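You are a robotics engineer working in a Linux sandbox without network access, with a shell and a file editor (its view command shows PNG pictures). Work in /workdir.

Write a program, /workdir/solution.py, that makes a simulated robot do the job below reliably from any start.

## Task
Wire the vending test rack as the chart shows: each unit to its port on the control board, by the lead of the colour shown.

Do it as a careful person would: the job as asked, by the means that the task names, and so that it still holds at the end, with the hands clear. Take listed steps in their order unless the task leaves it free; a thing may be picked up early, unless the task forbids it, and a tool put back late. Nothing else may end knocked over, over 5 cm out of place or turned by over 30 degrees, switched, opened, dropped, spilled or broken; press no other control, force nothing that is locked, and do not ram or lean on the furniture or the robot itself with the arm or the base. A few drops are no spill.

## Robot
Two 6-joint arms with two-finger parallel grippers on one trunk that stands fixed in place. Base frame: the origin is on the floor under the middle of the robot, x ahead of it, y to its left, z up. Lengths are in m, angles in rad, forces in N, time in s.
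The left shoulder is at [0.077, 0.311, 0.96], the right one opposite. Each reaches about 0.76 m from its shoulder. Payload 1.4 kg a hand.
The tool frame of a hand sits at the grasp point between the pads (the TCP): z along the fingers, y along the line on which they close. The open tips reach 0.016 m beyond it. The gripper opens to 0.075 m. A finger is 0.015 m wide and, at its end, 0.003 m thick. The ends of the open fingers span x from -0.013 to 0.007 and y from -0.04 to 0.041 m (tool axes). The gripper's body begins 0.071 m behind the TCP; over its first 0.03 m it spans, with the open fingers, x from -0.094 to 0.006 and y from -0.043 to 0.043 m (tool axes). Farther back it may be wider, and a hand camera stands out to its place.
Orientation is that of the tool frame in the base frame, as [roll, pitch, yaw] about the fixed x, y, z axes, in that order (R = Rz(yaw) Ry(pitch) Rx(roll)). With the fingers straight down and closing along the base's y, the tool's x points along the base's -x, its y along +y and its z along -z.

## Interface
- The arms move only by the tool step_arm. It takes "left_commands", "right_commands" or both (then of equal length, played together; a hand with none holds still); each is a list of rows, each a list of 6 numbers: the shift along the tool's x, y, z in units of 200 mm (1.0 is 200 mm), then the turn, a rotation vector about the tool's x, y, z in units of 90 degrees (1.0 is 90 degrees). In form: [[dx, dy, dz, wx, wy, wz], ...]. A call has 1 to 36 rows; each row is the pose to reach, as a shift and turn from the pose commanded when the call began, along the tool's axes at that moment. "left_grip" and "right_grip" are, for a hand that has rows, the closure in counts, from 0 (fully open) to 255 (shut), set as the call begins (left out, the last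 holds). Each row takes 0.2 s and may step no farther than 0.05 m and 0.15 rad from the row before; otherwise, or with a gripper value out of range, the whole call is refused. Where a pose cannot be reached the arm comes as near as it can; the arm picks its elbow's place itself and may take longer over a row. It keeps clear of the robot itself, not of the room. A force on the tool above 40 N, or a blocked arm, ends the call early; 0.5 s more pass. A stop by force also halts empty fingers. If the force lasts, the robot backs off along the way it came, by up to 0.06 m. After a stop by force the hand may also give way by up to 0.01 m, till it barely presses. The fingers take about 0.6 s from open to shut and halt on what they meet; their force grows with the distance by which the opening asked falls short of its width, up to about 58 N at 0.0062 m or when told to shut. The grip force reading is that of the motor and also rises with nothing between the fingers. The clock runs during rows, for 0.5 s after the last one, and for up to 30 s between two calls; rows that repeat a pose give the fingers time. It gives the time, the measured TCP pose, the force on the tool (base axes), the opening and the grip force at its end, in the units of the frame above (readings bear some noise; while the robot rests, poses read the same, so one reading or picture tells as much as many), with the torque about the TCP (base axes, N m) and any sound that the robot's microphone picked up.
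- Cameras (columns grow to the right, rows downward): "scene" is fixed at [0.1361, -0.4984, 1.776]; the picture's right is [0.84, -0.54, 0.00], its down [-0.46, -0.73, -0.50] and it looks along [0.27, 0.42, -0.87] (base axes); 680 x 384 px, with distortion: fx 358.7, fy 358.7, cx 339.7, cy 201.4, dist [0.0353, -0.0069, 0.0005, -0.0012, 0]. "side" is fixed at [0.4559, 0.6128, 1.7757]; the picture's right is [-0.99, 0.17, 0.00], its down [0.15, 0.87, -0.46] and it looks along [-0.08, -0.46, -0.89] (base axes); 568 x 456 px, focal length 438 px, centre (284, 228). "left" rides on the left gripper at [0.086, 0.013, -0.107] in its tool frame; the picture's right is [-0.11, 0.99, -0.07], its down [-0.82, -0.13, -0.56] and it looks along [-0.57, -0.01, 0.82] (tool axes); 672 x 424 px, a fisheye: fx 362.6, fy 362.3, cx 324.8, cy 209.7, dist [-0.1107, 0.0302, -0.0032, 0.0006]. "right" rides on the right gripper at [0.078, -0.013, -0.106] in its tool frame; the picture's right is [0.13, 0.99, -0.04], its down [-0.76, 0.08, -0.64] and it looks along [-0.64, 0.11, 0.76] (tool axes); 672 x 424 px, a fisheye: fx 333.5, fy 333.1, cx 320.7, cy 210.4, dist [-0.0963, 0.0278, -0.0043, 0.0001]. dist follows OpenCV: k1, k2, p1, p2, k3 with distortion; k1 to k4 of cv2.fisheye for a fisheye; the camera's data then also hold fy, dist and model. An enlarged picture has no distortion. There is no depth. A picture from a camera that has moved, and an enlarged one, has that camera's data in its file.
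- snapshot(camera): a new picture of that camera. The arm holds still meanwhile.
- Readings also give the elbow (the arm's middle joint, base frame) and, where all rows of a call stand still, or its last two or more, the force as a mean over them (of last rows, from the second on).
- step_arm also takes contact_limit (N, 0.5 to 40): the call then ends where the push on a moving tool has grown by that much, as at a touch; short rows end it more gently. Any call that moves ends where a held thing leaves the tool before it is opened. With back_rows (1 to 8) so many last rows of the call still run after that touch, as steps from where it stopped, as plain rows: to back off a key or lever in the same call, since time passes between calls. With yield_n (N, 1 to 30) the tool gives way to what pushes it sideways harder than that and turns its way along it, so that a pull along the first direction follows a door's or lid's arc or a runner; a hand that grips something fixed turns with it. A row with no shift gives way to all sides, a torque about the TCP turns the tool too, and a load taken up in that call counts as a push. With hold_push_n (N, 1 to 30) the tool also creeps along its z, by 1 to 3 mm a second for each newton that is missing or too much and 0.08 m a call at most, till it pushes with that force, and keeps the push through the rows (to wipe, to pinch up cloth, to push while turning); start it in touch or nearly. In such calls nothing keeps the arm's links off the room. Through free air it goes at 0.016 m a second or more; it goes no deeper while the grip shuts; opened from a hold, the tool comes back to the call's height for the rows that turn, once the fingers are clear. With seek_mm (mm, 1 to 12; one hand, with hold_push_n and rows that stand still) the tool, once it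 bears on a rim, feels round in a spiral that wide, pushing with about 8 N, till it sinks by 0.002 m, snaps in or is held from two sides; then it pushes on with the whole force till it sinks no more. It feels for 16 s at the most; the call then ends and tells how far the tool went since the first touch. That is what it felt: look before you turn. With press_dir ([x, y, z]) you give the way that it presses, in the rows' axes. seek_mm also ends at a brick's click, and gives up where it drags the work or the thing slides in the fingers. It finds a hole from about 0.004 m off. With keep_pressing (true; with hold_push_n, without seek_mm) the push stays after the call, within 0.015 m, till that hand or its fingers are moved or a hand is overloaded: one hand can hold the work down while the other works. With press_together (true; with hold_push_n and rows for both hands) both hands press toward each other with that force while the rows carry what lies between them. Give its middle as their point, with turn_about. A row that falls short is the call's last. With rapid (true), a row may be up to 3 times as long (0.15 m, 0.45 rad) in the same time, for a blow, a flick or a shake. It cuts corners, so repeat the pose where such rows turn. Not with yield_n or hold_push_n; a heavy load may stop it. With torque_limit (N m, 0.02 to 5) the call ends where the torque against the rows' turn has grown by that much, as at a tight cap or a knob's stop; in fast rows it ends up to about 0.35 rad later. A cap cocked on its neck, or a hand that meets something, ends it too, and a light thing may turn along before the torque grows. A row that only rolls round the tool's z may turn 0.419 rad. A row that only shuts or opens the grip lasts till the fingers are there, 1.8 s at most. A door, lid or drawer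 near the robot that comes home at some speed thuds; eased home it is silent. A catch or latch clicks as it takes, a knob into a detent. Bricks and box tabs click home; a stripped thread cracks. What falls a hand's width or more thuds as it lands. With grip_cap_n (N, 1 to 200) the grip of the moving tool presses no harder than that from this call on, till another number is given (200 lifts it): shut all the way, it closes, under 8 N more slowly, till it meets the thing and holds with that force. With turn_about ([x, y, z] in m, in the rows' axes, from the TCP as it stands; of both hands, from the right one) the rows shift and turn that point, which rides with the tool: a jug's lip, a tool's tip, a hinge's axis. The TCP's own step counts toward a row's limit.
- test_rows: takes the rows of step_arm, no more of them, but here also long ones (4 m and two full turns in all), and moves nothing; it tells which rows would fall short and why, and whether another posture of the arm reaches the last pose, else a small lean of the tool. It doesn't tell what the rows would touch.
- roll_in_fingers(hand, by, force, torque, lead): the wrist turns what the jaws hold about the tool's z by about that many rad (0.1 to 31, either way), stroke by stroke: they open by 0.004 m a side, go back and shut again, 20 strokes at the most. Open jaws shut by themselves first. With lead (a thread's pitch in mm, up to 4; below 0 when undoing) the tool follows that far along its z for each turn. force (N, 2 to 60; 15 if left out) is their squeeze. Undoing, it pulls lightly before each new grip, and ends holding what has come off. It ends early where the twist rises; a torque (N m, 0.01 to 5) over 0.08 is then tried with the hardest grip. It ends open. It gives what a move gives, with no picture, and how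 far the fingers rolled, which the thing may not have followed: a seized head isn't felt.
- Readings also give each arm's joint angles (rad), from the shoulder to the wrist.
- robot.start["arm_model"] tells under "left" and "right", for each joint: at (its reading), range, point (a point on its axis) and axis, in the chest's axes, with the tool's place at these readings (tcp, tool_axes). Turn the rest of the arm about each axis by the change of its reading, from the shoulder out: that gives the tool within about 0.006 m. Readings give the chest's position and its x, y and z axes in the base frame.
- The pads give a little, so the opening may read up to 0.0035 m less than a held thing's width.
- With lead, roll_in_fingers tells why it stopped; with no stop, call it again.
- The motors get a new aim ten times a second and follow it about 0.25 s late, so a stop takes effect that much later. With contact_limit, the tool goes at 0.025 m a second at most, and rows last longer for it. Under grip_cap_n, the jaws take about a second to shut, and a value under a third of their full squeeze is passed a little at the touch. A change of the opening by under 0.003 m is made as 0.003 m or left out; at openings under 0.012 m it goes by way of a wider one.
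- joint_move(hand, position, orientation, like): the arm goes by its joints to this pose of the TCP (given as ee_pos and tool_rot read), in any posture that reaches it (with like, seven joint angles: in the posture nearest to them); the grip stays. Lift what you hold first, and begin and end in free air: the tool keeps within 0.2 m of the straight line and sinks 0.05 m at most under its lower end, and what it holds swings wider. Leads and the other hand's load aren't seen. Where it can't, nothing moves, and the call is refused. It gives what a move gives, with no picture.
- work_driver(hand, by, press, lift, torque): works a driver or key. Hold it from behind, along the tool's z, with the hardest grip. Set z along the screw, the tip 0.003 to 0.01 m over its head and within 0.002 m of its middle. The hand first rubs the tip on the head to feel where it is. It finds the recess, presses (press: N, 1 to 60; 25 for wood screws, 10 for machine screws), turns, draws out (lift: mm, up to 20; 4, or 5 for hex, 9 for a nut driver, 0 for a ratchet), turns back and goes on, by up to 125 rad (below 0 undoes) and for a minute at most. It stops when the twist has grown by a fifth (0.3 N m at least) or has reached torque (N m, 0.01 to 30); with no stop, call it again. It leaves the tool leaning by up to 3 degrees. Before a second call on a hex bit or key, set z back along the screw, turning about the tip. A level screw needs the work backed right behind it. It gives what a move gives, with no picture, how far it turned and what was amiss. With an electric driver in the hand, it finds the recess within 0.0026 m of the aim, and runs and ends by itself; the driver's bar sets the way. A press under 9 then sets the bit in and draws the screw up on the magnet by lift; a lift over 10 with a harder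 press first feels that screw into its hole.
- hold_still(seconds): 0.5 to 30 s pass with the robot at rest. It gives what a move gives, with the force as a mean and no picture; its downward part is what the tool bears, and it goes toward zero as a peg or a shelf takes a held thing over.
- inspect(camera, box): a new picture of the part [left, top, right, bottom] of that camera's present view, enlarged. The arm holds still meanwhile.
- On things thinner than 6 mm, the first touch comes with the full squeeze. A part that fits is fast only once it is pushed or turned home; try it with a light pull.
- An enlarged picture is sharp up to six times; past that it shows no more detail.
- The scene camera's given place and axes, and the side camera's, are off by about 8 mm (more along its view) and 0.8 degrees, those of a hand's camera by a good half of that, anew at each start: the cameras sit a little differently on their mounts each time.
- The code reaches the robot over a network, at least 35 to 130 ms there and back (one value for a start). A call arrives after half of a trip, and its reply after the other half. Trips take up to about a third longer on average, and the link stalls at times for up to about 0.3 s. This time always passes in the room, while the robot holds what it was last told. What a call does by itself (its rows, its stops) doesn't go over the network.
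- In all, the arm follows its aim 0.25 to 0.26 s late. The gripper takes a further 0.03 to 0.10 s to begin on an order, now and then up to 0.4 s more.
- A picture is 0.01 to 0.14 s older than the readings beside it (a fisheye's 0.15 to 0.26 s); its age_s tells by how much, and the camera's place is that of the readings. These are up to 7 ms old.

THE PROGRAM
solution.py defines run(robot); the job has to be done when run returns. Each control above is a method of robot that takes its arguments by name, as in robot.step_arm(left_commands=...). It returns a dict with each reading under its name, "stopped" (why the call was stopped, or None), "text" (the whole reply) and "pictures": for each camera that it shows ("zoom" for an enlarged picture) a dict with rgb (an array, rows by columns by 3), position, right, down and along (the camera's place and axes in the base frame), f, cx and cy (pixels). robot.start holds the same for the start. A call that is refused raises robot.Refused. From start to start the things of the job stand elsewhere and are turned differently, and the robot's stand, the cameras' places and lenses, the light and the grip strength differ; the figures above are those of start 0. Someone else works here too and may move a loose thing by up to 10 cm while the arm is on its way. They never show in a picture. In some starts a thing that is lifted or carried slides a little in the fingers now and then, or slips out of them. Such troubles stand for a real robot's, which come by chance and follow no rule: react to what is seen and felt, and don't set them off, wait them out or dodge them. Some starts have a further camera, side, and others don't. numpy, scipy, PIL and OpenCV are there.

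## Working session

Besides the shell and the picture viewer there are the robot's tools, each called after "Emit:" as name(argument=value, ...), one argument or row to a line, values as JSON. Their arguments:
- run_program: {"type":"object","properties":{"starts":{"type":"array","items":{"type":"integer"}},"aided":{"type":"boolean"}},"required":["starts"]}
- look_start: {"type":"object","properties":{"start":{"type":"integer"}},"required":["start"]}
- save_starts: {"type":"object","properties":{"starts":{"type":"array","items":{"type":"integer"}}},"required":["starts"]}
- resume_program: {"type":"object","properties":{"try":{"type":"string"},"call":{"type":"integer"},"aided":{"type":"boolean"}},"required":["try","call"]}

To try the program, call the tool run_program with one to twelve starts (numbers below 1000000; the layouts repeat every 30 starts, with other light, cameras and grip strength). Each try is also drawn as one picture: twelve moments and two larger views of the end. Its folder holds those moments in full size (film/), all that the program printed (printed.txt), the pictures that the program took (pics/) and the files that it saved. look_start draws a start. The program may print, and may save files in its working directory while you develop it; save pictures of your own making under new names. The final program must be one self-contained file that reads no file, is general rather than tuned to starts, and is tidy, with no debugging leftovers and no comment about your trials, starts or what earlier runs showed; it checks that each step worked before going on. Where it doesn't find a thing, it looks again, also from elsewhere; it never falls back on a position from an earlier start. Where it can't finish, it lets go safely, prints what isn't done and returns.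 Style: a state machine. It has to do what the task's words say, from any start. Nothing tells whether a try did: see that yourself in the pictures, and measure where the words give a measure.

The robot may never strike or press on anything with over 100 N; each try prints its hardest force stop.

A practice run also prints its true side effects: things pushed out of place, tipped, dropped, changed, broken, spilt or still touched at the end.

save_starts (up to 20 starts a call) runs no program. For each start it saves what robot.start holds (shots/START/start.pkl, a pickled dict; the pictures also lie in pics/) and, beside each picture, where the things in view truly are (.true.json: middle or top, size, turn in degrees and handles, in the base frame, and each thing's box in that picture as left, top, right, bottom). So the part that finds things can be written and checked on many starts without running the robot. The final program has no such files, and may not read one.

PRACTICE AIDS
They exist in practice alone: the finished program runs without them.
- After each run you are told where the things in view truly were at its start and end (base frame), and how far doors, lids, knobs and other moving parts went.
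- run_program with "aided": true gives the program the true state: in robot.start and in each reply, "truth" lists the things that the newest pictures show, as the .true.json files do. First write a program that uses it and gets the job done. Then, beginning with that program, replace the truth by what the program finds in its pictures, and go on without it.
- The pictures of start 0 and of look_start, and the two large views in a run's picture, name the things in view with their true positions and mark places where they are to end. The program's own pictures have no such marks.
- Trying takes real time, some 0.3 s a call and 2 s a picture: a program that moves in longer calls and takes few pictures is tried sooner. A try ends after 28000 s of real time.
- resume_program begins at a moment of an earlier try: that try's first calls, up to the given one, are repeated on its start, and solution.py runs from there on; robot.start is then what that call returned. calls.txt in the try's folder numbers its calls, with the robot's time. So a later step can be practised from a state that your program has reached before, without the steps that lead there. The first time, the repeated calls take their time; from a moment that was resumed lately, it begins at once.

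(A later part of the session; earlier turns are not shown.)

```bash
cd /workdir && sed -n 1,60p solution.py && echo ... && tail -n 120 solution.py
```

```text
"""Wires the vending test rack as its chart shows.

The hand cameras read the chart, locate the rack by its socket plates and fit a model to each plug, on the
table and in the fingers. A state machine then takes plug after plug to its socket and checks that it is home.
Poses are 4x4 matrices in the rack's frame: its origin is on the table under the middle of the front face, x goes
into the rack, y to the left and z up. Lengths are in m, angles in rad.
"""
import contextlib
import itertools

import cv2
import numpy as np
from scipy import ndimage
from scipy.optimize import least_squares, linear_sum_assignment
from scipy.spatial.transform import Rotation

DEG = np.pi / 180
AHEAD, LEFT, UP = np.eye(3)


# ---------------------------------------------------------------------------------------------- geometry

def pose(position=(0, 0, 0), rotation=None):
    T = np.eye(4)
    T[:3, 3] = position
    if rotation is not None:
        T[:3, :3] = rotation
    return T


def rot(vector):
    return Rotation.from_rotvec(vector).as_matrix()


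def rotvec(matrix):
    return Rotation.from_matrix(matrix).as_rotvec()


def inv(T):
    return pose(-T[:3, :3].T @ T[:3, 3], T[:3, :3].T)


def apply(T, points):
    return np.asarray(points) @ T[:3, :3].T + T[:3, 3]


def shifted(T, shift):
    return pose(T[:3, 3] + shift, T[:3, :3])


def nudged(T, step):
    """T shifted by step[:3] and turned by step[3:6], in its own axes."""
    return T @ pose(step[:3], rot(step[3:6]))


def difference(A, B):
    """The shift and the turn, in fixed axes, that lead from pose A to pose B."""
    return B[:3, 3] - A[:3, 3], rotvec(B[:3, :3] @ A[:3, :3].T)


...
        """Pushes harder and harder, at last with a wiggle, till the plug snaps in. If the rack gives way first,
        later pushes bear down more."""
        hand, nose, scene = self.hand, self.lead.shape.nose, self.scene
        for force in range(10, 23 + 2 * self.repushes[self.socket], 2):
            wiggle = 2 * (force > 14) * (-1) ** (force // 2)
            if hand.snaps or self.press(force, wiggle):
                break
            if not hand.snaps and self.depth() > nose + 0.003 + FLEX * force:
                scene.sliding_force = max(scene.sliding_force - 2.5, SLIDING_FORCE - 5)
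                break
        self.press(3)
        if hand.snaps:
            self.latched.add(self.socket)
        elif self.socket not in self.latched and hand.sight_rack() and self.depth() < nose - 0.002:
            return self.back_out
        self.press(-2)
        self.press(0)
        hand.let_go([-0.015, 0, 0.04])
        return self.check

    def look_at_socket(self, lead, socket):
        """The pose of the plug in this socket, or None if none is seen there from any of three places."""
        hand = self.hand
        for x, y, z, lean in SOCKET_SIGHTS:
            hand.travel(hand.within_reach(pose([x, SOCKETS[socket] + y, z], tool_axes(0, lean * DEG))), rest=1)
            plug = hand.in_socket(lead, socket) if hand.sight_rack() else None
            if plug is not None:
                return plug
        return None

    def check(self):
        """Looks whether the plug is home. One that stands out or has not snapped in is pushed again."""
        lead, socket = self.lead, self.socket
        plug = self.look_at_socket(lead, socket)
        self.scene.filled.discard(socket)
        self.standing_out.discard(socket)
        if plug is None and socket in self.reviewed:
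            self.latched.discard(socket)
            self.reviewed.discard(socket)
        if plug is not None:
            if plug[0, 3] < -BODY_HALF - HOME_WITHIN:
                self.standing_out.add(socket)
            if socket not in self.latched - self.standing_out and self.repushes[socket] < 3:
                self.repushes[socket] += 1
                self.grasp = Grasp(pose(plug[:3, 3]), np.eye(4), hold_at(40 * DEG), lead.shape.width + 0.013)
                return self.regrip
        if plug is not None or socket in self.latched:
            self.scene.filled.add(socket)
        return self.choose_lead

    def regrip(self):
        hand, grasp = self.hand, self.grasp
        hand.travel(shifted(grasp.tool(), [-0.012, 0, 0.03]), width=grasp.opening)
        for height in (0.012, 0, 0):
            if not hand.sight_rack():
                return self.check
            hand.correct(shifted(grasp.tool(), height * UP))
        hand.grip(0)
        if not hand.has_plug(self.lead.shape):
            hand.let_go([-0.015, 0, 0.04])
            return self.check
        hand.hold, hand.snaps = inv(grasp.plug) @ hand.tool, 0
        self.goal, self.misses, self.drift = seat(self.socket), 0, 0
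        return self.unplug if self.socket in self.scene.filled else self.push

    def unplug(self):
        hand, nose = self.hand, self.lead.shape.nose
        for force in range(4, 27, 2):
            if self.press(-force) or self.depth() < nose - 0.005 - FLEX * force:
                break
        self.press(-3)
        if not hand.sight_rack() or self.depth() > 0.004:
            self.press(0)
            hand.let_go([-0.015, 0, 0.04])
            return self.check
        hand.move(shifted(self.grasp.tool(), -0.05 * AHEAD), step=0.02)
        self.scene.filled.discard(self.socket)
        self.latched.discard(self.socket)
        self.goal = self.grasp.plug = self.stages(self.goal, self.socket)[0]
        self.socket, self.ways_to_tip = None, []
        return self.hoist

    def give_up(self):
        """After a call that the robot has refused: sets the rack and a held plug down."""
        with contextlib.suppress(self.hand.robot.Refused):
            self.hand.partner.lower_rack()
            if self.hand.hold is not None:
                self.recover()()
        return self.finish

    def finish(self):
        for hand in self.hands:
            with contextlib.suppress(hand.robot.Refused):
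                hand.park()
        if not self.leads:
            print("Nothing is wired: the rack or its chart could not be made out.")
        for lead in self.leads:
            for socket in (lead.port, lead.unit):
                if socket not in (self.scene.filled & self.latched) - self.standing_out:
                    print(f"Not done: the {lead.colour} lead is not home in {socket}.")


def in_front(plug):
    return plug[0, 3] < -0.015 and abs(plug[1, 3]) < 0.34


def hemmed_in(plug):
    return plug[0, 3] > -0.05 and abs(heading_of(plug)) < np.pi / 2


def run(robot):
    job = Job(robot)
    state = job.calibrate
    while state:
        try:
            state = state()
        except robot.Refused as refusal:
            print(f"The robot refused a call: {refusal}")
            state = job.give_up
```

```bash
cd /workdir && cat tmp/seat.py | head -60; ls; ls -dt tries/* 2>/dev/null | head -30
```

```text
import numpy as np,sys
# order: COINS B KEYPAD A E BILLS C DISPLAY D MOTOR (mm)
Y=np.array([268,67,178,108,-56,-126,26,-207,-15,-279.]);X=np.array([0]*6+[-2.]*4)
for line in sys.stdin:
    n,*v=line.split();P=np.array(v,float).reshape(10,2);M=np.c_[X,Y]
    a,b=M-M.mean(0),P-P.mean(0);t=np.arctan2((a[:,0]*b[:,1]-a[:,1]*b[:,0]).sum(),(a*b).sum())
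    R=np.array([[np.cos(t),-np.sin(t)],[np.sin(t),np.cos(t)]]);r=b@R-a
    print(n,'depth',np.round(r[:,0],1),'max side %.1f'%abs(r[:,1]).max())
dev
pics
runs
shots
solution.py
start0
tmp
```

```bash
cd /workdir; cat tmp/s.sh
```

```text
python3 /workdir/tmp/sum.py "$@" | grep -vE "^    [a-z]+@[0-9]+:( l-*PHk?cL)? lPH?caeuR\([A-Z]+,1[0-9]\) lPcaeuR\([A-Z]+,1[0-9]\)(R{10}<finish>)?$" | sed -e "s/'B', 'BILLS', 'C', 'COINS', 'D', 'DISPLAY', 'E', 'KEYPAD', 'MOTOR'\]/OK/" -e 's/ FINISH.*S\b//' | sed -E 's/-{6,}/~/g'
```

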